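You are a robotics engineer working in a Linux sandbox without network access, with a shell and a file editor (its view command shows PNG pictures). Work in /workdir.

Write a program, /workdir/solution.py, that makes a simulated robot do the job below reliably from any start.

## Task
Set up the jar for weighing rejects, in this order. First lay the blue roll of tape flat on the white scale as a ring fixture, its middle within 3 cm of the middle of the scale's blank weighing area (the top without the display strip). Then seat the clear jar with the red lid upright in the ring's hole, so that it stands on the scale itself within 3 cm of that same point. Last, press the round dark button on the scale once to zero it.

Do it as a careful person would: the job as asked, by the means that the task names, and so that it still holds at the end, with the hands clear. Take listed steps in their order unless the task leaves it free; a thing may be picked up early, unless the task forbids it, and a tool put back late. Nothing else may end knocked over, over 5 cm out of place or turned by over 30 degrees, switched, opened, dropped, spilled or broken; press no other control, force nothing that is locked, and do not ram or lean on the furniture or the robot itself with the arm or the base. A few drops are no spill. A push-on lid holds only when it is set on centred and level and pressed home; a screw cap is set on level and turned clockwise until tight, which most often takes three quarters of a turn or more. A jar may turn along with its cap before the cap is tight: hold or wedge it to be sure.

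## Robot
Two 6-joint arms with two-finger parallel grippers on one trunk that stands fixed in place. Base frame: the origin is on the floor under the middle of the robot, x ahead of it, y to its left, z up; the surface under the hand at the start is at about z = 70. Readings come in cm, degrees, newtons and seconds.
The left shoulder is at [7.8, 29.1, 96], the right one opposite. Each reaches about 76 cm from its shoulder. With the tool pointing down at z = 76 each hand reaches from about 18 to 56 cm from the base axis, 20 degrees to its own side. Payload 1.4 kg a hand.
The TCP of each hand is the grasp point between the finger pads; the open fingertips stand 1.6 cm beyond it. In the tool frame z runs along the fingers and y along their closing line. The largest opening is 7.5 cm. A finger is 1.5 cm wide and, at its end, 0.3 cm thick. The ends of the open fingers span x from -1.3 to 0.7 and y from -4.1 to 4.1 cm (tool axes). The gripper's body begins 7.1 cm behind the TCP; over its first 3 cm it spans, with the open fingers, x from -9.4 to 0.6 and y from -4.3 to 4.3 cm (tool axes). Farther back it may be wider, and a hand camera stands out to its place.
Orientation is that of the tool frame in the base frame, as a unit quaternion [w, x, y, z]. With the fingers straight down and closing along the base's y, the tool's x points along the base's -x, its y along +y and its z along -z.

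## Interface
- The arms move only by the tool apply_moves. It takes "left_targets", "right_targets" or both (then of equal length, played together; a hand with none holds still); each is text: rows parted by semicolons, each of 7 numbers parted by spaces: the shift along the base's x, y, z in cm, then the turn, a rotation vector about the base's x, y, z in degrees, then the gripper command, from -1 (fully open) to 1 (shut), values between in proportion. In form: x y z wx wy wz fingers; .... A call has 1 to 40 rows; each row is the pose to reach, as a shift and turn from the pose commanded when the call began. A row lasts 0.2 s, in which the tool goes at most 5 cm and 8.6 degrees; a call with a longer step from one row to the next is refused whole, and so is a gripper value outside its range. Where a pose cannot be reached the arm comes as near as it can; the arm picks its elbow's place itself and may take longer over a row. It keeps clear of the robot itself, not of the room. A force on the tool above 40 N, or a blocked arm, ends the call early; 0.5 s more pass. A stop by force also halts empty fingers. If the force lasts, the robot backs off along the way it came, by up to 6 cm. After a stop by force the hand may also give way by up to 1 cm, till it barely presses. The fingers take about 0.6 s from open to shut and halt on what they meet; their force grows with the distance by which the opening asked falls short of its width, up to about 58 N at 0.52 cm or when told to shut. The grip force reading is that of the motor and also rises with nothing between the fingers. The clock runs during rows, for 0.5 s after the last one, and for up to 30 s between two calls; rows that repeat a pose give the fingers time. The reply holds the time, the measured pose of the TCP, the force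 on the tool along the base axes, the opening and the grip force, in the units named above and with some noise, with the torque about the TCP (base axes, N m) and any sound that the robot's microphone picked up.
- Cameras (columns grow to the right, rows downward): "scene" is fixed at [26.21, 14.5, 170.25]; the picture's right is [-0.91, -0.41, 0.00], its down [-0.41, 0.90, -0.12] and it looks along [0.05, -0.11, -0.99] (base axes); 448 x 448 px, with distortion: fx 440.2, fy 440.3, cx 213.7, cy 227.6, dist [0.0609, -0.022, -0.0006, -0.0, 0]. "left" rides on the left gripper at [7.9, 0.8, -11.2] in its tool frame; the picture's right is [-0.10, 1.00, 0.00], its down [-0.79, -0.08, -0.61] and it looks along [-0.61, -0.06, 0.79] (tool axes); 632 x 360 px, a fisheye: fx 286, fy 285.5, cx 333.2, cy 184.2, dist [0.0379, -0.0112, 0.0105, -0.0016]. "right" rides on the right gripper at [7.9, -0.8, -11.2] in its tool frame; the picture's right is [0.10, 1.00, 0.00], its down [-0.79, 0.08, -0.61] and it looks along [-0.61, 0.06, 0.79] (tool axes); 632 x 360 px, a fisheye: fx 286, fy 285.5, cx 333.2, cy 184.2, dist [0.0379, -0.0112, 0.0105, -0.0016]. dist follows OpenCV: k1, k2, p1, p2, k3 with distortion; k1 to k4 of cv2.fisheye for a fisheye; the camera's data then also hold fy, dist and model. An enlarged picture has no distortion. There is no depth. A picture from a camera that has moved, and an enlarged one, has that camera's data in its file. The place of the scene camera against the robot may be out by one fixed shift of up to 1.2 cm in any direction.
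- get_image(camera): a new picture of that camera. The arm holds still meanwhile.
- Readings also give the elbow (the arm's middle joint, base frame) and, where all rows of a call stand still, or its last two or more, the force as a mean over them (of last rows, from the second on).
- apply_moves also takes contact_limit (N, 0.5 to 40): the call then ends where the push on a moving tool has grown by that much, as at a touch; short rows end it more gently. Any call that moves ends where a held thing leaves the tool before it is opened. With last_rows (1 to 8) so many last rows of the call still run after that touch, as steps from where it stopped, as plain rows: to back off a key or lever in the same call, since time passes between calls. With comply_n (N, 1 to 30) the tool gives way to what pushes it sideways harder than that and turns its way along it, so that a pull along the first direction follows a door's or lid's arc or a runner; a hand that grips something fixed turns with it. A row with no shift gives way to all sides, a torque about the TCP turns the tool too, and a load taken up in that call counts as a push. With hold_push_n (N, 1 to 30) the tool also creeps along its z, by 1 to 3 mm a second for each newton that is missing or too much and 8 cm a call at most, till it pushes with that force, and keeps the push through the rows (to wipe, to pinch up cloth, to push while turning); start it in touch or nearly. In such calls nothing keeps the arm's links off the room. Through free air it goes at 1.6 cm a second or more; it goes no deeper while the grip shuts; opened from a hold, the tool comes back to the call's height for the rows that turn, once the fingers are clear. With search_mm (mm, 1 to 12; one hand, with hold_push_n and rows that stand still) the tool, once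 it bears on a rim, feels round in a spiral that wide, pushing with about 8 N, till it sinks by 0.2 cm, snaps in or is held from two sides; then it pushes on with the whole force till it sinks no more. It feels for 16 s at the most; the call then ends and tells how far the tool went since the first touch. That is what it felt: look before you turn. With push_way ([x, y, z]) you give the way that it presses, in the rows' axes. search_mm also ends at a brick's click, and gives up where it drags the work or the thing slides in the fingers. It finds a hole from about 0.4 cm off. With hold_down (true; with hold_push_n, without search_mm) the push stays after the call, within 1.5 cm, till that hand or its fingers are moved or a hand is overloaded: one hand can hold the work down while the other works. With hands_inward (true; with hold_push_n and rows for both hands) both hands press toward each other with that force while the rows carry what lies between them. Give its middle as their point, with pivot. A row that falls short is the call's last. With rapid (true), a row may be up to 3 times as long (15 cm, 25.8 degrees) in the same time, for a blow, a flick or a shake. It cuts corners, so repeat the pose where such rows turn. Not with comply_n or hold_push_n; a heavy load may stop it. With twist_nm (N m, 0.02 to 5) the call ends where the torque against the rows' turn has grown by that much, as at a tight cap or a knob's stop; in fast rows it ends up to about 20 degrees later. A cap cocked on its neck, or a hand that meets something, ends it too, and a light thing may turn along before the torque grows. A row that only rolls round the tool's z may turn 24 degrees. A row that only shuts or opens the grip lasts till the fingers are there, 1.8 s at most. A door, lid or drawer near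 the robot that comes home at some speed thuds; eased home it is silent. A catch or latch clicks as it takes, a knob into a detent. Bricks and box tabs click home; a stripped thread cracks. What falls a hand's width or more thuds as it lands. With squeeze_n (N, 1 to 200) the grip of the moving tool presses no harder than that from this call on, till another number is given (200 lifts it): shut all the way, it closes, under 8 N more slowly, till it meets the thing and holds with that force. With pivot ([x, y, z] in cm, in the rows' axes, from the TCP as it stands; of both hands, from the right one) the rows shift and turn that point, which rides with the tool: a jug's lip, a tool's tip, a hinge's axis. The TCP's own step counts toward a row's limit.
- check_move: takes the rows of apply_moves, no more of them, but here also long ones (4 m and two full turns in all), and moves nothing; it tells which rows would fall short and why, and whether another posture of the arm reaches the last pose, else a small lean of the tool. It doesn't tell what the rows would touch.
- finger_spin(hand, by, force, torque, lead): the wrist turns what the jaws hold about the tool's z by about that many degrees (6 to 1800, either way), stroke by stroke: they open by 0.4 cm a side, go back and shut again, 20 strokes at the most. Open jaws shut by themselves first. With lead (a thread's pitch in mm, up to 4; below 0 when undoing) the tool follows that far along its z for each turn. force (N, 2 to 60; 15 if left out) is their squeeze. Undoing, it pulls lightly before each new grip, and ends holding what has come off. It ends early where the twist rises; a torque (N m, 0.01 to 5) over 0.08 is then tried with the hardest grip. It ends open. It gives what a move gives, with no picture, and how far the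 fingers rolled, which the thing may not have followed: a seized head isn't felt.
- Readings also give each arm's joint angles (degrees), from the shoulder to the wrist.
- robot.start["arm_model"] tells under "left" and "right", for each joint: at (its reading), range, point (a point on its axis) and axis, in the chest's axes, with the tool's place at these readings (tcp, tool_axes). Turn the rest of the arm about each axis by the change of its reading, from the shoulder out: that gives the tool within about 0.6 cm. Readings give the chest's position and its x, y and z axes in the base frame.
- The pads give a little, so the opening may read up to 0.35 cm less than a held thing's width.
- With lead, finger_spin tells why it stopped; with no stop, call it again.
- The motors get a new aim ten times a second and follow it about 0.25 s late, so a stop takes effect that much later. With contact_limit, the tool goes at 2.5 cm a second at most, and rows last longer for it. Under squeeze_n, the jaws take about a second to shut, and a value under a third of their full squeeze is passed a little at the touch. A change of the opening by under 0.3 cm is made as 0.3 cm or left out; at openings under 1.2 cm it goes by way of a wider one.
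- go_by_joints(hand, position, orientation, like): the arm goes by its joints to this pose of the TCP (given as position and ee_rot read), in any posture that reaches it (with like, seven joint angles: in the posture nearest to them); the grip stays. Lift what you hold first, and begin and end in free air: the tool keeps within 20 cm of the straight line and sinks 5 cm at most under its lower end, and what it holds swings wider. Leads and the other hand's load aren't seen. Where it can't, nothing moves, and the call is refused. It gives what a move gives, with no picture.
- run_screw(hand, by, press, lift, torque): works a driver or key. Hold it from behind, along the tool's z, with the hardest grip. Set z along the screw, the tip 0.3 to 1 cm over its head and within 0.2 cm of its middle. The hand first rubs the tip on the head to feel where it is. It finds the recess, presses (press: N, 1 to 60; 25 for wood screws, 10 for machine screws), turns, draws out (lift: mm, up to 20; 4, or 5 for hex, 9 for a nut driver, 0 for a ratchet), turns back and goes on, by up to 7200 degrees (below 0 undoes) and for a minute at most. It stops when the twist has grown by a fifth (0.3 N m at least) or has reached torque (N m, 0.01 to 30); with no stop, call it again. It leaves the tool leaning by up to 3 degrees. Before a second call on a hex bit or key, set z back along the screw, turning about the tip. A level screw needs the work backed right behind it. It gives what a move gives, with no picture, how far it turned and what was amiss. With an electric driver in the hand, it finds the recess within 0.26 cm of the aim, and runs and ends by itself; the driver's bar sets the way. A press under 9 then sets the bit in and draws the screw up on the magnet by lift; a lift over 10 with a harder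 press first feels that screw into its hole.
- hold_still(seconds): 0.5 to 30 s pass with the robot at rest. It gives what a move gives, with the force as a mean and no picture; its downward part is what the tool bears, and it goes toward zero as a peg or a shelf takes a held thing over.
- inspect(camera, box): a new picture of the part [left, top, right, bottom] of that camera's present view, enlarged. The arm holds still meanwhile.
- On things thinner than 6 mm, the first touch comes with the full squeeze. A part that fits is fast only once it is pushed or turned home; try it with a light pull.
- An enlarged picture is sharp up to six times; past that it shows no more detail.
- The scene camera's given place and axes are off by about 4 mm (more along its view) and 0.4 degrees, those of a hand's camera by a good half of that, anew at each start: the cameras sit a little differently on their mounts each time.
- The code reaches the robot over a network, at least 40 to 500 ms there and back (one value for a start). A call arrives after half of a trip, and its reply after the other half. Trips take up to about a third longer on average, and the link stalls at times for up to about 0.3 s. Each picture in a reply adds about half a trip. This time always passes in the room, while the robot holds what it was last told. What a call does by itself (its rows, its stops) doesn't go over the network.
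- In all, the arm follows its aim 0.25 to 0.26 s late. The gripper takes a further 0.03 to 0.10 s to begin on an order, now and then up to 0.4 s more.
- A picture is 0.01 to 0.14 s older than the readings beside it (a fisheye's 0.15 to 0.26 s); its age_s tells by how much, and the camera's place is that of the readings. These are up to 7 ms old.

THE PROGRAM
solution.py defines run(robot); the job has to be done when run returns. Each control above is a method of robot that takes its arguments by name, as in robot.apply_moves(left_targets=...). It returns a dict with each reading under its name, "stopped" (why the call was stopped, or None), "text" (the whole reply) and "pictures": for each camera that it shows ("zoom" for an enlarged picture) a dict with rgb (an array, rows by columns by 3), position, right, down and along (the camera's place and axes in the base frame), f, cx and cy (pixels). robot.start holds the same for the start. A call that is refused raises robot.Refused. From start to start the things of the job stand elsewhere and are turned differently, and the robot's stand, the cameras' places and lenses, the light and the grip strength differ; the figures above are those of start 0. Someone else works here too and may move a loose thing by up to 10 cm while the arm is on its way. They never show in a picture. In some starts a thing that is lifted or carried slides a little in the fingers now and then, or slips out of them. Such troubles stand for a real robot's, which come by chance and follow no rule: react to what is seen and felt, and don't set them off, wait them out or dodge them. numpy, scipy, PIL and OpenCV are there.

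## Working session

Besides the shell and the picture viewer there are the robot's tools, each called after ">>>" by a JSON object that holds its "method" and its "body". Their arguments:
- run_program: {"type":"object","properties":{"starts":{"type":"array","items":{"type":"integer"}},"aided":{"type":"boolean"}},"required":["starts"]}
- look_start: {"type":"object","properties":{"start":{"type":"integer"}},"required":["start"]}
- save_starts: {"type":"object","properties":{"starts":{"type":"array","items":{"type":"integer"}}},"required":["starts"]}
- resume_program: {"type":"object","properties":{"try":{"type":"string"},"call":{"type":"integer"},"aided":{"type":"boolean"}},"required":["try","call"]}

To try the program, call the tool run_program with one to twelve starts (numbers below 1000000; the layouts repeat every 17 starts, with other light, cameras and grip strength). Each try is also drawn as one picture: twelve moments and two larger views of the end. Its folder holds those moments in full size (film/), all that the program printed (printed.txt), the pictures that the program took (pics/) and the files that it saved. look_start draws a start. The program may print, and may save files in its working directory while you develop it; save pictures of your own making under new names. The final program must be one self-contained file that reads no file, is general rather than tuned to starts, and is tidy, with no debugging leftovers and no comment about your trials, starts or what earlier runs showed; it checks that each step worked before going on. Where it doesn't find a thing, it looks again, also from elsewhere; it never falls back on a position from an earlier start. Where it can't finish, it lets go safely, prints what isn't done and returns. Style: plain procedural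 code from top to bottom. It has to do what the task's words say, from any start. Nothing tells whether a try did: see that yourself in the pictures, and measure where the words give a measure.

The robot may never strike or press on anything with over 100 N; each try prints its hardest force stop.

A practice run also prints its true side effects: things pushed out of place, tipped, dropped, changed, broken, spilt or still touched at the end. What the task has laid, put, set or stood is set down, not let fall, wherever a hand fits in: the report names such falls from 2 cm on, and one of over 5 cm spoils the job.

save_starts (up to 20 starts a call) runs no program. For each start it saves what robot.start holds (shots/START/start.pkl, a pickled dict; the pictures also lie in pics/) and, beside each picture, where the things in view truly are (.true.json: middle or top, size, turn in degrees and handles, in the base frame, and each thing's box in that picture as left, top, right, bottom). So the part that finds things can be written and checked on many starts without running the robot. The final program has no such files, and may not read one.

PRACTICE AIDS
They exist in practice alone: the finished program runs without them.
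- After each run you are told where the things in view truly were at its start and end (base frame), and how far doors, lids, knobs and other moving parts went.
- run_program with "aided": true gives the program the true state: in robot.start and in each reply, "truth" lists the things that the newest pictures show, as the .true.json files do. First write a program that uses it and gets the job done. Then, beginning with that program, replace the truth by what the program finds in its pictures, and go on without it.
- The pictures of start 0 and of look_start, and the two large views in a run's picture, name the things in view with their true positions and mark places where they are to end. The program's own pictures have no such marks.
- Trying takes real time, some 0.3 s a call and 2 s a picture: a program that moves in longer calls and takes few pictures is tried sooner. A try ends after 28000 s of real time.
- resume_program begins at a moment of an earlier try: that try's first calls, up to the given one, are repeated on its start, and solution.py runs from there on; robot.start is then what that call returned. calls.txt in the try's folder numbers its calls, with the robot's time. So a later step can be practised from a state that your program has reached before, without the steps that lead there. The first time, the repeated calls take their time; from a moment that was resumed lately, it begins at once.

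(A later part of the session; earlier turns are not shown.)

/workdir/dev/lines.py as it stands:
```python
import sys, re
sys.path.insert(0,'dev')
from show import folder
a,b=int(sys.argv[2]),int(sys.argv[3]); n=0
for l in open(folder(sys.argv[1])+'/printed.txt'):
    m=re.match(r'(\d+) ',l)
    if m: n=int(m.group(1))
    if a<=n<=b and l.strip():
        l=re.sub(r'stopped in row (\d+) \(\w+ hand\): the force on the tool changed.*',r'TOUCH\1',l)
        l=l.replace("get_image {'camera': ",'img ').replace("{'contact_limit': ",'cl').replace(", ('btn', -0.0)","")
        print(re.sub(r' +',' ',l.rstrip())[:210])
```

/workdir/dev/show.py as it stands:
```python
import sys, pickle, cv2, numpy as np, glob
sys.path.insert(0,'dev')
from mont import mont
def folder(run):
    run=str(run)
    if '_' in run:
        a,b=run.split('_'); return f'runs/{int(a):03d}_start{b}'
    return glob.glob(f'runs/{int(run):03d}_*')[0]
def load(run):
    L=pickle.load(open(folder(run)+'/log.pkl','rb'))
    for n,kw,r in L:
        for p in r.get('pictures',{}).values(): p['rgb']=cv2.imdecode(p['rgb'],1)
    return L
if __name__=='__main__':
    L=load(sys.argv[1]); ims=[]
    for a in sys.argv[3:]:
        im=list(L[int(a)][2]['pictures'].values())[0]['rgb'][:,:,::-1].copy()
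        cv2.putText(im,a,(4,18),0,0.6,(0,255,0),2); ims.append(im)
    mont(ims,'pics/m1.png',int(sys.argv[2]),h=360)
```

```bash
cd /workdir && python3 dev/summ.py 9; python3 dev/lines.py 9_17 1 200 | grep -E "^ \* (held|weak|plan|down|before|disp|zero|press)|^[0-9]+ t" | cut -c1-150 | sed -n 8,135p
```

```text
009_start5 87 calls 92s 0.2@73.0 0.2@76.2 Done. 55 held up [ 0.24 -0.28  2.28] | 77 click
009_start12 80 calls 116s 0.3@73.0 0.5@76.2 Done. 70 click
009_start17 139 calls 157s 0.4@73.0 0.1@76.2 Done. 8 MOVED tape [ 2.1 -5.7  0.1] tilt 0 | 9 MOVED tape [ 0.4 -1.2 -0.1] tilt 0 | 10 MOVED tape [ 0.9 -2.3  0. ] tilt 0 | 63 held up [ 0.24 -0.18  2.48] | 68 held up [ 0.45 -0.34  2.49] | 73 held up [ 0.05 -0.05  2.23] | 129 click
 * plan ring 11.284958556572107 right [[ 0.26 0.97 0. ]
15 t15.9 r 6 by [ 5.74 -5.26 -10.03 -1.19 -9.65 -14.37 -1. ] -> [ 37.25 -37.03 85.95] F [-0.2, 0.3, 1.6] op 7.5 0.1
17 t17.8 r 4 by [-0. -0.3 -8.34 0.23 1.17 -1.08 -0.23] -> [ 37.34 -37.42 77.55] F [3.3, -0.3, 0.7] op 4.6 0.1
19 t19.2 r 2 by [-0.29 0.15 -1.88 -0.07 -0.2 0.2 -0.23] -> [ 37.14 -37.3 75.71] F [-0.1, 0.7, 2.1] op 4.6 0.1
21 t20.5 r 2 by [-0.01 0.12 -0.99 -0.09 -0.4 0.31 -0.23] -> [ 37.07 -37.25 74.6 ] F [0.8, -0.9, 1.7] op 4.6 0.1
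22 t22.0 r 4 by [ 0.06 0.07 -1.48 -0.01 0.16 0.31 -0.23] -> [ 36.99 -37.19 73.09] F [-0.9, -0.6, 1.7] op 4.6 0.0
23 t23.2 r 3 by [ 0.14 0.01 -0.97 -0.02 -0.18 -0.03 -0.23] -> [ 37.14 -37.22 72.24] F [-1.0, -0.3, 1.6] op 4.6 0.1
 * before grip [ 0.01 -0.04 0.12]
24 t25.7 r 4 by [0. 0. 0. 0. 0. 0. 1.] {'squeeze_n': 30} -> [ 37.06 -37.16 72.07] F [-1.3, 0.3, 1.8] op 1.88 28.3
 * held ring [[-0.17 -0. -0.98]
26 t27.6 r 5 by [0. 0. 4.83 0. 0. 0. 1. ] -> [ 36.23 -36.9 76.02] F [-0.3, -0.3, -1.3] op 1.88 28.0
 * held ring [[-0.17 -0. -0.99]
28 t32.5 r 20 by [12.4 34.54 0.73 0.21 -1.61 44.87 1. ] -> [49.52 -2.78 77.55] F [-2.7, -1.0, 0.0] op 1.88 28.5
 * held ring [[-0.17 -0.01 -0.98]
30 t33.9 r 2 by [-0.89 1.14 -0.57 -0.74 1.63 0.53 1. ] -> [48.54 -1.64 76.98] F [-6.4, -5.3, 0.3] op 1.88 28.2
31 t34.9 r 2 by [ 0.09 0. -1.19 -0.07 -0.07 -0.42 1. ] -> [48.63 -1.54 75.98] F [4.1, 1.4, 0.1] op 1.88 27.9
 * held ring [[-0.17 -0.01 -0.98]
33 t36.2 r 2 by [-0.02 0.03 -1.09 -0.01 0.01 -0.42 1. ] -> [48.52 -1.47 74.66] F [-3.9, -3.3, 0.2] op 1.88 28.5
34 t37.4 r 3 by [ 0.09 -0.04 -0.97 0.15 -0.33 0.08 1. ] -> [48.87 -1.3 74.07] F [1.8, 0.7, 1.1] op 1.88 27.8
 * down [ 0.26 0.21 -0.02]
35 t39.0 r 4 by [ 0. 0. 0. 0. 0. 0. -0.23] {'squeeze_n': 30} -> [48.85 -1.28 74.06] F [-0.1, -0.5, 1.4] op 4.58 0.1
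36 t40.3 r 3 by [ 0. 0. 2. 0. 0. 0. -0.23] -> [48.24 -1.7 74.55] F [7.1, 3.6, -2.4] op 4.58 0.0
37 t42.3 r 7 by [ 0. 0. 11.45 0. 0. 0. -0.23] -> [48.69 -1.5 87.27] F [-7.8, -5.9, -1.4] op 4.58 0.0
38 t45.2 r 11 by [-17.69 -30.5 7.73 -2.44 10.18 -29.58 -1. ] -> [ 31.32 -31.79 94.52] F [4.9, -0.5, 2.2] op 7.48 0.0
 * plan jar 16.470515921066145 left [[-0.26 0.97 0. ]
42 t48.7 l 7 by [14.32 4.45 -5.93 1.72 -7.3 14.52 -1. ] -> [45.03 36.18 89.22] F [-5.0, -1.1, -0.8] op 7.5 0.1
44 t50.4 l 3 by [ 0.24 0.35 -5.24 0.6 -0.56 0.9 -1. ] -> [45.72 36.69 84.4 ] F [0.3, -0.7, 3.1] op 7.5 0.1
46 t51.8 l 2 by [-0.47 -0.17 -2.32 0.14 0.67 0.07 -1. ] -> [45.25 36.67 81.95] F [-0.3, -0.8, 1.8] op 7.5 0.0
48 t53.3 l 2 by [-0.05 -0.19 -0.84 0.22 -0.17 -0.07 -1. ] -> [45.26 36.63 81.18] F [0.2, 1.2, 1.6] op 7.5 0.0
49 t55.1 l 6 by [-0.06 -0.15 -2.92 -0.24 0.01 -0.45 -1. ] -> [45.14 36.48 78.34] F [-0.5, 0.3, 1.4] op 7.5 0.1
50 t56.8 l 5 by [ 0.06 -0. -2.33 -0.21 -0.23 -0.33 -1. ] -> [45.34 36.49 76.05] F [1.1, 0.6, 2.0] op 7.5 0.1
 * before grip [0.14 0.01 0.04]
51 t58.8 l 4 by [0. 0. 0. 0. 0. 0. 1.] {'squeeze_n': 30} -> [45.36 36.46 75.98] F [-0.7, 0.1, 2.4] op 6.13 27.7
 * held jar [[-0.17 0. -0.98]
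53 t61.1 l 7 by [0. 0. 7.57 0. 0. 0. 1. ] -> [44.56 36.34 82.13] F [-0.6, 0.1, -2.6] op 6.13 28.0
 * held jar [[-0.17 0. -0.98]
55 t65.6 l 18 by [ 2.07 -33.86 1.91 -0.59 -1.52 -44.91 1. ] -> [47.17 2.65 85.08] F [-6.8, 4.8, -1.0] op 6.13 27.8
 * held jar [[-0.17 0. -0.98]
 * weak scale [45.5 2. 70. ] [45.05 2.05 70.03] 0.22
57 t67.0 l 2 by [-0.42 0.04 -1.03 0.41 1.06 -0.43 1. ] -> [46.89 2.71 84.19] F [1.8, -2.1, 1.3] op 6.13 28.1
58 t68.0 l 2 by [-0.14 -0.02 -1.44 0.2 0.41 0.02 1. ] -> [46.73 2.69 82.88] F [0.7, 0.8, 1.7] op 6.13 28.1
 * held jar [[-0.17 0. -0.98]
60 t69.5 l 2 by [ 0.54 -0.4 -1.86 -0.15 0.25 0.14 1. ] -> [46.85 2.49 80.59] F [-11.0, 7.5, -0.9] op 6.13 28.5
61 t70.5 l 2 by [ 0.41 -0.2 -0.05 -0.86 -0.62 0.23 1. ] -> [47.45 1.98 80.67] F [0.6, 0.1, 0.0] op 6.13 27.7
62 t71.6 l 2 by [-0.18 0.31 -0.05 0.64 0.53 0.21 1. ] -> [47.29 2.11 80.64] F [-1.1, 1.1, 0.8] op 6.13 28.3
63 t73.3 l 5 by [-0.03 0.18 -1.92 0.09 -0.17 0.28 1. ] -> [47.5 2.11 80.2 ] F [2.0, -1.8, 5.9] op 6.13 28.0
 * held up [ 0.24 -0.18 2.48]
64 t74.3 l 2 by [-0.23 0.18 1.72 0.71 0.73 -0.05 1. ] -> [46.9 2.56 80.34] F [-2.3, 1.5, -0.6] op 6.13 28.6
65 t75.3 l 2 by [ 0.36 -0.27 1.58 -0.67 -0.92 -0.22 1. ] -> [47.26 2.32 81.42] F [0.4, -1.0, -0.1] op 6.13 27.9
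 * held jar [[-0.17 0. -0.98]
 * weak scale [45.5 2. 70. ] [45.26 2.24 70.09] 0.22
67 t76.8 l 2 by [ 0.16 0.09 -0.28 -0.63 -0.54 -0.21 1. ] -> [47.28 2.41 80.78] F [4.8, -3.0, -1.3] op 6.13 28.2
68 t78.5 l 5 by [ 0.14 0. -1.94 -0.35 -0.25 0.27 1. ] -> [47.87 2.07 80.33] F [2.4, -1.9, 3.1] op 6.13 28.4
 * held up [ 0.45 -0.34 2.49]
69 t79.5 l 2 by [-0.45 0.34 1.71 0.78 1.23 -0.01 1. ] -> [46.95 2.8 80.63] F [-7.0, 3.7, -1.0] op 6.13 27.6
70 t80.6 l 2 by [ 0.47 -0.39 1.41 -0.91 -1.06 0.01 1. ] -> [47.48 2.42 81.96] F [-0.7, 0.5, -2.5] op 6.13 28.3
 * held jar [[-0.17 0. -0.98]
 * weak scale [45.5 2. 70. ] [45.28 2.33 70.07] 0.23
72 t82.0 l 2 by [-0.02 0.08 -0.84 -0.3 -0.42 -0.07 1. ] -> [47.49 2.42 81.16] F [5.2, -4.0, -0.4] op 6.13 28.2
73 t83.6 l 5 by [-0.03 0.08 -2.34 0.07 0.08 -0.04 1. ] -> [47.51 2.45 80.05] F [3.9, -3.0, 2.4] op 6.13 28.5
 * held up [ 0.05 -0.05 2.23]
74 t85.1 l 4 by [0. 0. 3.5 0. 0. 0. 1. ] -> [47.29 2.64 81.79] F [-0.1, 0.1, -2.5] op 6.13 28.5
 * held jar [[-0.17 0. -0.98]
76 t89.6 l 18 by [-1.7 33.84 1.44 0.12 -0.14 44.97 1. ] -> [45.68 36.27 83.82] F [-1.3, -0.9, -2.7] op 6.13 27.3
 * held jar [[-0.17 0. -0.98]
78 t90.9 l 2 by [-0.62 0.14 0.14 -0.21 0.22 0.09 1. ] -> [45.52 36.37 84.29] F [4.6, -0.2, -1.5] op 6.13 28.3
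79 t92.3 l 4 by [-0.46 0.04 -5.99 -0.12 0.58 -0.14 1. ] -> [45.03 36.39 79.06] F [2.3, 0.3, 1.0] op 6.13 28.2
 * held jar [[-0.17 0. -0.98]
81 t93.6 l 2 by [-0.01 0.04 -1.61 -0.13 0.7 -0.25 1. ] -> [45.03 36.39 77.56] F [1.0, -0.3, 1.9] op 6.13 28.1
82 t95.0 l 4 by [-0.01 0.04 -1.31 0.14 0.15 0.23 1. ] -> [44.97 36.4 76.12] F [-1.6, -0.1, 1.4] op 6.13 28.0
 * down [-0.05 -0.03 -0.53]
83 t96.7 l 4 by [ 0. 0. 0. 0. 0. 0. -1.] {'squeeze_n': 30} -> [45.08 36.43 76.11] F [1.0, -0.3, 0.6] op 7.5 0.1
84 t97.9 l 3 by [ 0. 0. 2. 0. 0. 0. -1.] -> [44.38 36.32 76.9 ] F [-0.6, -0.5, -2.6] op 7.5 0.1
85 t99.8 l 6 by [ 0. 0. 9.1 0. 0. 0. -1. ] -> [44.68 36.41 86.13] F [-0.2, -0.3, -1.9] op 7.5 0.1
86 t101.6 l 6 by [-13.68 -4.41 8.87 -1.45 8.67 -14.83 -1. ] -> [31.58 32.33 95.69] F [3.6, 0.6, 0.6] op 7.5 0.0
 * plan jar 16.43090422304239 left [[-0.26 0.97 0. ]
90 t105.2 l 7 by [13.66 3.9 -6.49 2.07 -7.71 14.2 -1. ] -> [44.5 35.81 89.48] F [-5.1, -1.3, -0.7] op 7.5 0.0
92 t106.9 l 3 by [ 0.48 0.48 -5.51 0.7 -0.79 1.14 -1. ] -> [45.54 36.24 84.17] F [0.9, -0.5, 1.8] op 7.5 0.1
94 t108.3 l 2 by [-0.6 0.03 -2.08 -0.01 0.81 0.18 -1. ] -> [45. 36.39 81.95] F [1.5, 0.0, 1.2] op 7.5 0.0
96 t109.8 l 2 by [-0.12 -0.12 -0.78 0.07 -0.71 -0.44 -1. ] -> [44.68 36.29 81.02] F [1.6, 0.0, 1.4] op 7.5 0.2
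97 t110.8 l 2 by [ 0.2 -0.02 -0.05 -0. -0.25 -0.31 -1. ] -> [44.68 36.33 81.02] F [-3.2, -1.6, -0.1] op 7.5 0.0
98 t111.9 l 2 by [ 0.2 -0.06 -0.05 -0.02 -0.38 0.14 -1. ] -> [44.83 36.31 81.01] F [-3.7, 0.0, 0.5] op 7.5 0.1
99 t113.8 l 6 by [ 0.06 -0.04 -2.69 -0.06 -0.04 0.14 -1. ] -> [45.36 36.35 78.62] F [0.6, 0.6, 1.6] op 7.5 0.2
100 t115.6 l 6 by [-0.47 -0.08 -2.55 -0.16 0.77 0.03 -1. ] -> [44.92 36.27 76.01] F [-0.4, -0.3, 2.5] op 7.5 0.1
 * before grip [ 0.04 0. -0.06]
101 t117.6 l 4 by [0. 0. 0. 0. 0. 0. 1.] {'squeeze_n': 30} -> [44.91 36.21 75.88] F [-1.3, -0.2, 0.8] op 6.12 28.3
 * held jar [[-0.18 0. -0.98]
103 t119.9 l 7 by [0. 0. 7.68 0. 0. 0. 1. ] -> [44.32 36.19 82.31] F [3.8, 1.2, -1.9] op 6.12 28.2
 * held jar [[-0.18 0. -0.98]
105 t124.4 l 18 by [ 2.29 -33.69 1.65 -0.36 -1.57 -45.02 1. ] -> [46.89 2.7 85.15] F [-4.9, 3.9, -0.4] op 6.12 27.8
 * held jar [[-0.18 0. -0.98]
 * weak scale [45.5 2. 70. ] [45.06 2.15 70. ] 0.25
107 t125.8 l 2 by [-0.17 0.07 -1.22 0.18 1.12 -0.58 1. ] -> [46.84 2.71 83.96] F [-9.7, 6.8, -1.5] op 6.12 28.0
108 t126.8 l 2 by [-0.12 0.06 -1.33 -0.21 -0.08 0.24 1. ] -> [46.88 2.65 82.98] F [-3.2, 2.5, 0.5] op 6.12 27.9
 * held jar [[-0.18 0. -0.98]
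110 t128.2 l 2 by [-0.05 0.13 -1.28 0.03 0.87 0.13 1. ] -> [46.71 2.79 81.52] F [-1.1, 0.8, 1.3] op 6.12 28.3
111 t129.9 l 5 by [ 0.12 -0.01 -2.12 -0.01 -0.19 0.02 1. ] -> [46.88 2.68 79.5 ] F [-0.3, 0.1, 1.2] op 6.12 27.9
112 t131.3 l 4 by [-0.05 0.1 -1.5 0.05 0.03 0.01 1. ] -> [46.76 2.73 78.01] F [-0.1, 0.2, 1.3] op 6.12 28.1
 * down [-0.07 -0.05 -0.39]
113 t133.0 l 4 by [ 0. 0. 0. 0. 0. 0. -1.] {'squeeze_n': 30} -> [46.76 2.75 77.97] F [-1.3, 1.2, 0.4] op 7.5 0.1
114 t134.2 l 3 by [ 0. 0. 2. 0. 0. 0. -1.] -> [46.23 3.1 78.35] F [-0.8, -0.1, -2.0] op 7.5 0.0
115 t135.9 l 5 by [ 0. 0. 7.65 0. 0. 0. -1. ] -> [46.29 3.11 85.8 ] F [1.8, -2.0, -2.3] op 7.5 0.0
116 t138.6 l 10 by [-15.29 28.89 9.2 1.82 8.16 29.9 -1. ] -> [31.74 31.91 95.85] F [3.8, -1.0, 0.4] op 7.5 0.0
 * display 4.45 0.38202032
 * zero before False
122 t143.9 l 14 by [ 4.66 -35.44 -10.08 1.2 1.97 -48.02 1. ] -> [36.24 -3.96 86.82] F [2.5, -1.5, 2.5] op 0.0 11.7
124 t145.7 l 4 by [ 0.48 0.91 -8.49 0.91 0.41 -0.41 1. ] -> [36.53 -3.15 78.41] F [-0.2, -0.5, 2.1] op 0.0 11.6
126 t147.1 l 2 by [ 0.41 0.14 -2.24 -0.4 -0.35 0.51 1. ] -> [36.9 -2.92 76.01] F [-0.8, 0.6, 2.3] op 0.0 11.3
128 t148.5 l 2 by [ 0.04 -0.12 -1. -0.59 -0.07 0.37 1. ] -> [37.05 -3.13 75.09] F [-1.1, 0.2, 2.0] op 0.0 11.2
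129 t150.2 l 5 by [-0.12 0.09 -2.08 -0. 0.42 0.11 1. ] -> [36.94 -2.95 73.87] F [-0.2, -0.4, 4.2] op 0.0 11.7 [('heard', 'click')]
 * press [ 0. 0.09 -0.14]
130 t151.2 l 2 by [ 0. 0. -0.6 0. 0. 0. 1. ] -> [36.93 -2.95 73.76] F [-2.2, 0.8, 6.2] op 0.0 11.7
131 t153.1 l 6 by [ 0.01 -0.09 12.25 -0.13 -0.14 -0.11 1. ] -> [36.78 -2.58 82.97] F [1.5, -0.4, -1.7] op 0.0 11.8
132 t154.3 l 3 by [0. 0. 3.03 0. 0. 0. 1. ] -> [36.75 -2.59 85.65] F [3.3, -3.8, -1.8] op 0.0 11.3
133 t157.3 l 11 by [-5.75 34.59 9.35 -1.02 -2.25 47.69 -1. ] -> [31.15 31.95 96.17] F [5.6, -1.1, 1.8] op 7.47 0.2
 * display 2.85 0.36961183
```

```bash
cd /workdir; cat dev/vis.py
```

```text
"""Lay the roll of tape on the scale, seat the jar in it, and zero the scale.

Lengths are in cm and angles in degrees. Poses are 4 x 4 matrices in the base frame; a thing's pose has
its origin in the middle of its foot and z along its axis. A grip is the hand's pose in the thing's axes.
"""
import cv2
import numpy as np
from scipy.optimize import least_squares
from scipy.spatial.transform import Rotation

# The things. The scale's x axis points away from its display.
TABLE_Z = 70.0
WORK_AREA = np.array([[12.0, -62.0], [64.0, 62.0]])
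RING_R, CORE_R, HOLE_R, RING_H = 5.6, 4.1, 3.8, 2.5
JAR_R, JAR_H, LID_R, LID_H = 3.2, 9.1, 2.73, 1.5
SCALE_HALF, SCALE_CORNER, SCALE_H, PLATE_H = np.array([11.0, 8.5]), 2.4, 1.8, 0.4
DISPLAY_HALF, BUTTON_R, BUTTON_H = np.array([1.2, 3.0]), 0.85, 0.3
PAN = np.array([1.8, 0.0, SCALE_H])
DISPLAY = np.array([-8.6, 0.0, SCALE_H])
BUTTON = np.array([-8.6, -5.5, SCALE_H + BUTTON_H])
RADIUS = {"ring": RING_R, "jar": JAR_R}
HEIGHT = {"ring": RING_H, "jar": JAR_H}

# The hands.
HANDS = ("left", "right")
FULL_OPENING, TIP = 7.5, 1.6
TIP_MARKS = np.array([[0.34, -4.0, TIP], [0.34, 4.0, TIP]])
LOOKOUTS = ((31, 32, 95), (24, 46, 98), (38, 16, 97))
GRIP_HEIGHT = {"ring": 2.1, "jar": 6.2}
PAD_OFFSET = {"ring": 0.6, "jar": 0.3}
GRIP_WIDTH = {"ring": RING_R - HOLE_R, "jar": 2 * JAR_R}
GRIP_OPENING = {"ring": 4.6, "jar": FULL_OPENING}
JOINT_MARGINS = np.array([10, 10, 0, 38, 12, 15, 20])
OUT_OF_REACH = 500.0


# ---- Geometry ----

def turn(rotvec):
    return Rotation.from_rotvec(rotvec, degrees=True).as_matrix()


def pose(position, rotvec=(0, 0, 0)):
    result = np.eye(4)
    result[:3, :3], result[:3, 3] = turn(rotvec), position
    return result


def shifted(place, shift, rotvec=(0, 0, 0)):
    """The pose shifted and turned about its own origin, in the base's axes."""
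    result = pose(place[:3, 3] + shift, rotvec)
    result[:3, :3] = result[:3, :3] @ place[:3, :3]
    return result


def raised(place, rise):
    return shifted(place, [0, 0, rise])


def placed(points, place):
    return points @ place[:3, :3].T + place[:3, 3]


def apart(first, second):
    """Level distance between two poses."""
    return np.linalg.norm(first[:2, 3] - second[:2, 3])


def heading(way):
    return np.degrees(np.arctan2(way[1], way[0]))


def circle(count):
    a = np.linspace(0, 2 * np.pi, count, endpoint=False)
    return np.c_[np.cos(a), np.sin(a)]


def beside_scale(scale, points):
    """How far points lie outside the scale's outline (below 0 over it)."""
    over = np.abs(placed(points, np.linalg.inv(scale))[..., :2]) - SCALE_HALF + SCALE_CORNER
    return np.linalg.norm(np.maximum(over, 0), axis=-1) + np.minimum(np.max(over, axis=-1), 0) - SCALE_CORNER


def resting(scale, name, xy):
    """The pose in which the ring or the jar rests at a place: on the table, on the scale, or across its edge."""
    foot = np.r_[xy, TABLE_Z]
    gap = np.inf if scale is None else beside_scale(scale, foot)
    if gap < 0:
        return pose(foot + [0, 0, SCALE_H])
    if name == "jar" or gap > RING_R - 0.6:
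        return pose(foot)
    slope = np.arctan(SCALE_H / (RING_R + gap))
    outward = (beside_scale(scale, foot + 0.01 * np.eye(3)) - gap) / 0.01
    return pose(foot + [0, 0, RING_R * np.sin(slope)], np.degrees(slope) * np.cross([0, 0, 1], outward))


# ---- Pictures ----

def project(view, points):
    """Pixels at which a view shows base-frame points."""
    p = (np.atleast_2d(points) - view["pose"][:3, 3]) @ view["pose"][:3, :3]
    k = view.get("dist")
    if view.get("model") == "fisheye":
        r = np.hypot(p[:, 0], p[:, 1]) + 1e-9
        a = np.arctan2(r, p[:, 2])
        xy = p[:, :2] * (a * np.polyval([*k[::-1], 1.0], a * a) / r)[:, None]
    else:
        xy = p[:, :2] / np.maximum(p[:, 2:], 1e-3)
        if k is not None:
            x, y = np.clip(xy, -1.2, 1.2).T
            r2 = x * x + y * y
            gain = np.polyval([k[4], k[1], k[0], 1.0], r2)
            xy = np.c_[x * gain + 2 * k[2] * x * y + k[3] * (r2 + 2 * x * x),
                       y * gain + 2 * k[3] * x * y + k[2] * (r2 + 2 * y * y)]
    return xy * [view["f"], view.get("fy", view["f"])] + [view["cx"], view["cy"]]


def sample(image, pixels, outside=0.0):
    """An image's values at a two-dimensional array of pixels."""
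    return cv2.remap(image, pixels.astype(np.float32), None, cv2.INTER_LINEAR, borderValue=(outside,) * 4)


def make_view(picture):
    """A picture with its camera's pose and its colour classes."""
    axes = Rotation.from_matrix(np.array([picture["right"], picture["down"], picture["along"]], float).T)
    view = {**picture, "pose": pose(picture["position"], axes.as_rotvec(degrees=True))}
    r, g, b = cv2.split(cv2.GaussianBlur(picture["rgb"].astype(np.float32), (0, 0), 0.7))
    high, low = np.maximum(np.maximum(r, g), b), np.minimum(np.minimum(r, g), b)
    level = np.percentile(high, 85)
    blue = (b - r > 0.16 * (b + r) + 6) & (b > g + 4)
    red = (np.minimum(r - 2 * g + b, r - b) > 0.3 * r + 6) & (r > 0.25 * level)
    white = (low > 0.6 * high) & (high > 0.5 * level) & ~blue
    dark = (high < 0.42 * level) & (low > 0.4 * high) & ~blue & ~red
    for name, mask in (("blue", blue), ("red", red), ("white", white), ("dark", dark)):
        view[name] = mask.astype(np.float32)
    view["shade"] = {"blue": (b - r) / level, "red": (r - 2 * g + b) / level, "white": b / level, "grey": r / level}
    view["pivot"] = view["pose"][:3, 3]
    return view


def tilted(view, tilt):
    """The view with its camera turned about its pivot by a small tilt about the base's x and y."""
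    return {**view, "pose": pose(view["pivot"], [*tilt, 0]) @ pose(-view["pivot"]) @ view["pose"]}


def from_above(view, image, z, step, outside=0.0):
    """An image of the view as seen from straight above, at height z; also the x, y of its cells."""
    grid = np.stack(np.meshgrid(*(np.arange(a - 8, b + 8, step) for a, b in WORK_AREA.T), indexing="ij"), -1)
    points = np.c_[grid.reshape(-1, 2), np.full(grid.size // 2, z)]
    return sample(image, project(view, points).reshape(grid.shape), outside), grid


def template_grid(reach, step):
    line = np.arange(-round(reach / step), round(reach / step) + 1) * step
    return np.stack(np.meshgrid(line, line, indexing="ij"), -1)


def best_match(image, grid, area, inner, rims):
    """Where in the area the image's mean under the inner template most exceeds its weighted means under the rims."""
    kernel = inner / inner.sum() - sum(weight * rim / rim.sum() for weight, rim in rims)
    score = cv2.filter2D(image, -1, kernel.astype(np.float32), borderType=cv2.BORDER_CONSTANT)
    inside = np.all((grid >= area[0]) & (grid <= area[1]), axis=-1)
    cell = np.unravel_index(np.argmax(np.where(inside, score, -9)), score.shape)
    return score[cell], grid[cell]


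def spot_round(view, name, scale):
    """Rough pose of the ring or the upright jar; None if it does not show."""
    step = 0.3
    r = np.linalg.norm(template_grid(8.5, step), axis=-1)
    if name == "ring":
        colour, z, template = "blue", RING_H - 0.3, ((r > CORE_R) & (r < RING_R), [(1, r < 3), (1, (r > 7) & (r < 8.5))])
    else:
        colour, z, template = "red", JAR_H - LID_H / 2, (r < LID_R, [(2, (r > 4) & (r < 5.5))])
    foot = TABLE_Z + SCALE_H
    for _ in range(2):
        score, xy = best_match(*from_above(view, view[colour], foot + z, step), WORK_AREA, *template)
        place = resting(scale, name, xy)
        if place[2, 3] == foot:
            break
        foot = place[2, 3]
    return place if score > 0.3 else None


def spot_scale(view, known):
    """Rough pose of the scale, close to its known pose if there is one; None if it does not show."""
    step = 0.5
    likeness = view["white"] + 0.5 * np.maximum(view["blue"], view["red"]) + 0.3 * view["dark"]
    image, grid = from_above(view, likeness, TABLE_Z + SCALE_H, step, 0.3)
    area, yaws, best = WORK_AREA, np.arange(-90, 90, 6), (0.4, None)
    if known is not None:
        area, yaws, best = known[:2, 3] + [[-7], [7]], heading(known[:, 0]) + np.arange(-9, 10, 3), (0.2, None)
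    for yaw in yaws:
        gap = np.max(np.abs(template_grid(17, step) @ turn([0, 0, yaw])[:2, :2]) - SCALE_HALF, axis=-1)
        score, xy = best_match(image, grid, area, gap < 0, [(1, (gap > 0) & (gap < 2.5))])
        if score > best[0]:
            best = (score, pose([*xy, TABLE_Z], [0, 0, yaw]))
    return best[1]


def face_scale(view, scale):
    """The scale's pose, turned so that its display and button lie where the picture shows them."""
    spots = np.vstack([BUTTON[:2] + 0.6 * circle(8), DISPLAY[:2] + box_outline(DISPLAY_HALF - 0.4, 0)[0]])
    covers = np.maximum(view["dark"], np.maximum(view["blue"], view["red"]))
    choices = []
    for place in (scale, shifted(scale, 0, [0, 0, 180])):
        pixels = project(view, placed(np.c_[spots, np.full(len(spots), SCALE_H)], place))[None]
        light = np.minimum(sample(view["shade"]["grey"], pixels), 0.9)
        choices.append((np.mean(np.where(sample(covers, pixels, 1.0) > 0.5, 0.75, light)), place))
    return min(choices, key=lambda choice: choice[0])[1]


def box_outline(half, corner, spacing=0.6):
    """Points along a rounded rectangle and their outward directions."""
    points, outward = [], []
    for axis in (0, 1):
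        along = np.arange(corner - half[1 - axis] + spacing / 2, half[1 - axis] - corner, spacing)
        for sign in (-1, 1):
            normal = np.eye(2)[axis] * sign
            points.append(normal * half + np.outer(along, np.eye(2)[1 - axis]))
            outward.append(np.tile(normal, (len(along), 1)))
    if corner:
        ways = circle(24)[np.arange(24) % 6 > 0]
        points.append(np.sign(ways) * (half - corner) + corner * ways)
        outward.append(ways)
    return np.vstack(points), np.vstack(outward)


def outlines(name, eye):
    """A thing's edges as seen from the eye, in its own axes: (points, directions out of the colour, colour)."""
    if name == "ring":
        ways = circle(72)
        rims = [(RING_R * ways, ways, RING_H, RING_H, "blue"), (CORE_R * ways, -ways, RING_H, 0, "blue")]
    elif name == "jar":
        rims = [(LID_R * circle(60), circle(60), JAR_H, LID_H, "red")]
    else:
        frame, ways = box_outline(DISPLAY_HALF, 0)
        rims = [(*box_outline(SCALE_HALF, SCALE_CORNER), SCALE_H, PLATE_H, "white"),
                (DISPLAY[:2] + frame, -ways, SCALE_H, 0, "grey"),
                (BUTTON[:2] + BUTTON_R * circle(16), -circle(16), BUTTON[2], BUTTON_H, "grey")]
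    return [(np.c_[points, top - depth * (np.sum((eye[:2] - points) * outward, axis=1) > 0)],
             np.c_[outward, np.zeros(len(outward))], colour) for points, outward, top, depth, colour in rims]


def find_edges(view, place, points, outward, colour, reach):
    """For each outline point the picture's edge within reach of it: (pixel, normal, whether there is one)."""
    pixels = project(view, placed(points, place))
    tangent = project(view, placed(points + 0.05 * np.cross([0, 0, 1], outward), place)) - pixels
    across = project(view, placed(points + 0.05 * outward, place)) - pixels
    normal = np.c_[tangent[:, 1], -tangent[:, 0]] / (np.linalg.norm(tangent, axis=1, keepdims=True) + 1e-9)
    normal *= np.sign(np.sum(normal * across, axis=1, keepdims=True))
    span = max(2.5, reach * np.median(np.linalg.norm(tangent, axis=1)) / 0.05)
    offsets = np.arange(-span - 2.5, span + 2.51, 0.5)
    lines = pixels[:, None] + offsets[None, :, None] * normal[:, None]
    shade = sample(view["shade"][colour], lines)
    own = sample(view["white" if colour == "grey" else colour], lines, np.nan)
    fall = shade[:, 4:-6] - shade[:, 6:-4] + shade[:, 3:-7] - shade[:, 7:-3]
    valid = (np.fmax(own[:, :-10], own[:, 2:-8]) > 0.5) & np.isfinite(own[:, :-10] + own[:, 10:])
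    if colour != "grey":
        valid &= (np.fmin(own[:, 10:], own[:, 8:-2]) < 0.5) & (sample(view["dark"], lines)[:, 10:] < 0.5)
    peak = np.zeros_like(valid)
    peak[:, 1:-1] = (fall[:, 1:-1] >= fall[:, :-2]) & (fall[:, 1:-1] > fall[:, 2:])
    score = np.where(valid & peak, fall * (1 - 0.4 * np.abs(offsets[5:-5]) / span), 0)
    rows, k = np.arange(len(score)), np.clip(np.argmax(score, axis=1), 1, fall.shape[1] - 2)
    before, here, after = (fall[rows, k + d] for d in (-1, 0, 1))
    shift = offsets[k + 5] + 0.25 * (after - before) / np.maximum(2 * here - before - after, 1e-6)
    return pixels + shift[:, None] * normal, normal, score[rows, k] > 0.04


def damped(errors, softness):
    """Errors with the large ones made small, so that stray edges count for little."""
    return np.sign(errors) * softness * np.sqrt(np.log1p((errors / softness) ** 2))


def refine(view, things, slack):
    """Fit the things' poses, the camera's tilt and the things' common height to the picture's edges.

    slack says how far each may be off: six numbers (shift, turn) for a thing, three (tilt, height) under "view".
    Gives the poses, the tilt, and for each thing how firmly the edges fix it in its weakest direction (0 to 1).
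    """
    limits = np.concatenate([slack[name] for name in ("view", *things)])
    free = limits > 0

    def unpack(x):
        values = np.zeros(len(limits))
        values[free] = x
        moved = {name: shifted(place, change[:3] + [0, 0, values[2]], change[3:])
                 for (name, place), change in zip(things.items(), values[3:].reshape(-1, 6))}
        return tilted(view, values[:2]), moved, values[:2]

    def misses(x, edges):
        seen, moved, _ = unpack(x)
        return [np.sum((project(seen, placed(points, moved[name])) - pixels) * normal, axis=1)
                for name, points, _, pixels, normal in edges]

    x = np.zeros(np.sum(free))
    for reach, softness in ((1.5, 3.0), (1.0, 2.0), (0.6, 1.0), (0.3, 0.6), (0.2, 0.5)):
        seen, moved, _ = unpack(x)
        edges, counts = [], dict.fromkeys(things, 0)
        for name, place in moved.items():
            for points, outward, colour in outlines(name, placed(seen["pose"][:3, 3], np.linalg.inv(place))):
                if colour != "grey" or reach < 1:
                    pixels, normal, found = find_edges(seen, place, points, outward, colour, reach)
                    edges.append((name, points[found], outward[found, :2], pixels[found], normal[found]))
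                    counts[name] += len(found)
        x = least_squares(lambda x: np.r_[damped(np.concatenate(misses(x, edges)), softness), x / limits[free]],
                          x, max_nfev=12).x
    support = {name: np.zeros((2, 2)) for name in things}
    for (name, _, outward, _, _), errors in zip(edges, misses(x, edges)):
        fitting = outward[np.abs(errors) < 1.0]
        support[name] += 2 * fitting.T @ fitting / counts[name]
    return *unpack(x)[1:], {name: np.linalg.eigvalsh(support[name])[0] for name in things}


def find_tip(view, guess):
    """The pixel of a fingertip near the guess, or None if it does not stand out."""
    offsets = np.arange(-16, 16.1, 0.5)
    window = guess + np.stack(np.meshgrid(offsets, offsets), -1)
    patch = cv2.GaussianBlur(sample(view["rgb"].max(axis=2).astype(np.float32), window), (0, 0), 1)
    black, around = np.percentile(patch[-12:], 10), np.percentile(patch[:40], 30)
    if around < 2 * black:
        return None
    count, labels = cv2.connectedComponents((patch < (black + around) / 2).astype(np.uint8))
    finger = labels == np.argmax(np.bincount(labels[-1], minlength=count + 1)[1:]) + 1
    top = np.argmax(finger.any(axis=1))
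    if not 2 < top < len(offsets) - 12 or finger[top + 8].sum() > 26:
        return None
    return window[top:top + 8][finger[top:top + 8]].mean(axis=0)


def measure_mount(view, hand_pose):
    """How far the hand's camera sits from its given place (tool axes), from the open fingertips; or None."""
    tips = [find_tip(view, pixel) for pixel in project(view, placed(TIP_MARKS, hand_pose))]
    if any(tip is None for tip in tips):
        return None
    fit = least_squares(lambda shift: np.r_[(project(view, placed(TIP_MARKS - shift, hand_pose)) - tips).ravel(),
                                            1.5 * shift], np.zeros(3))
    return fit.x if fit.cost < 3 else None
```

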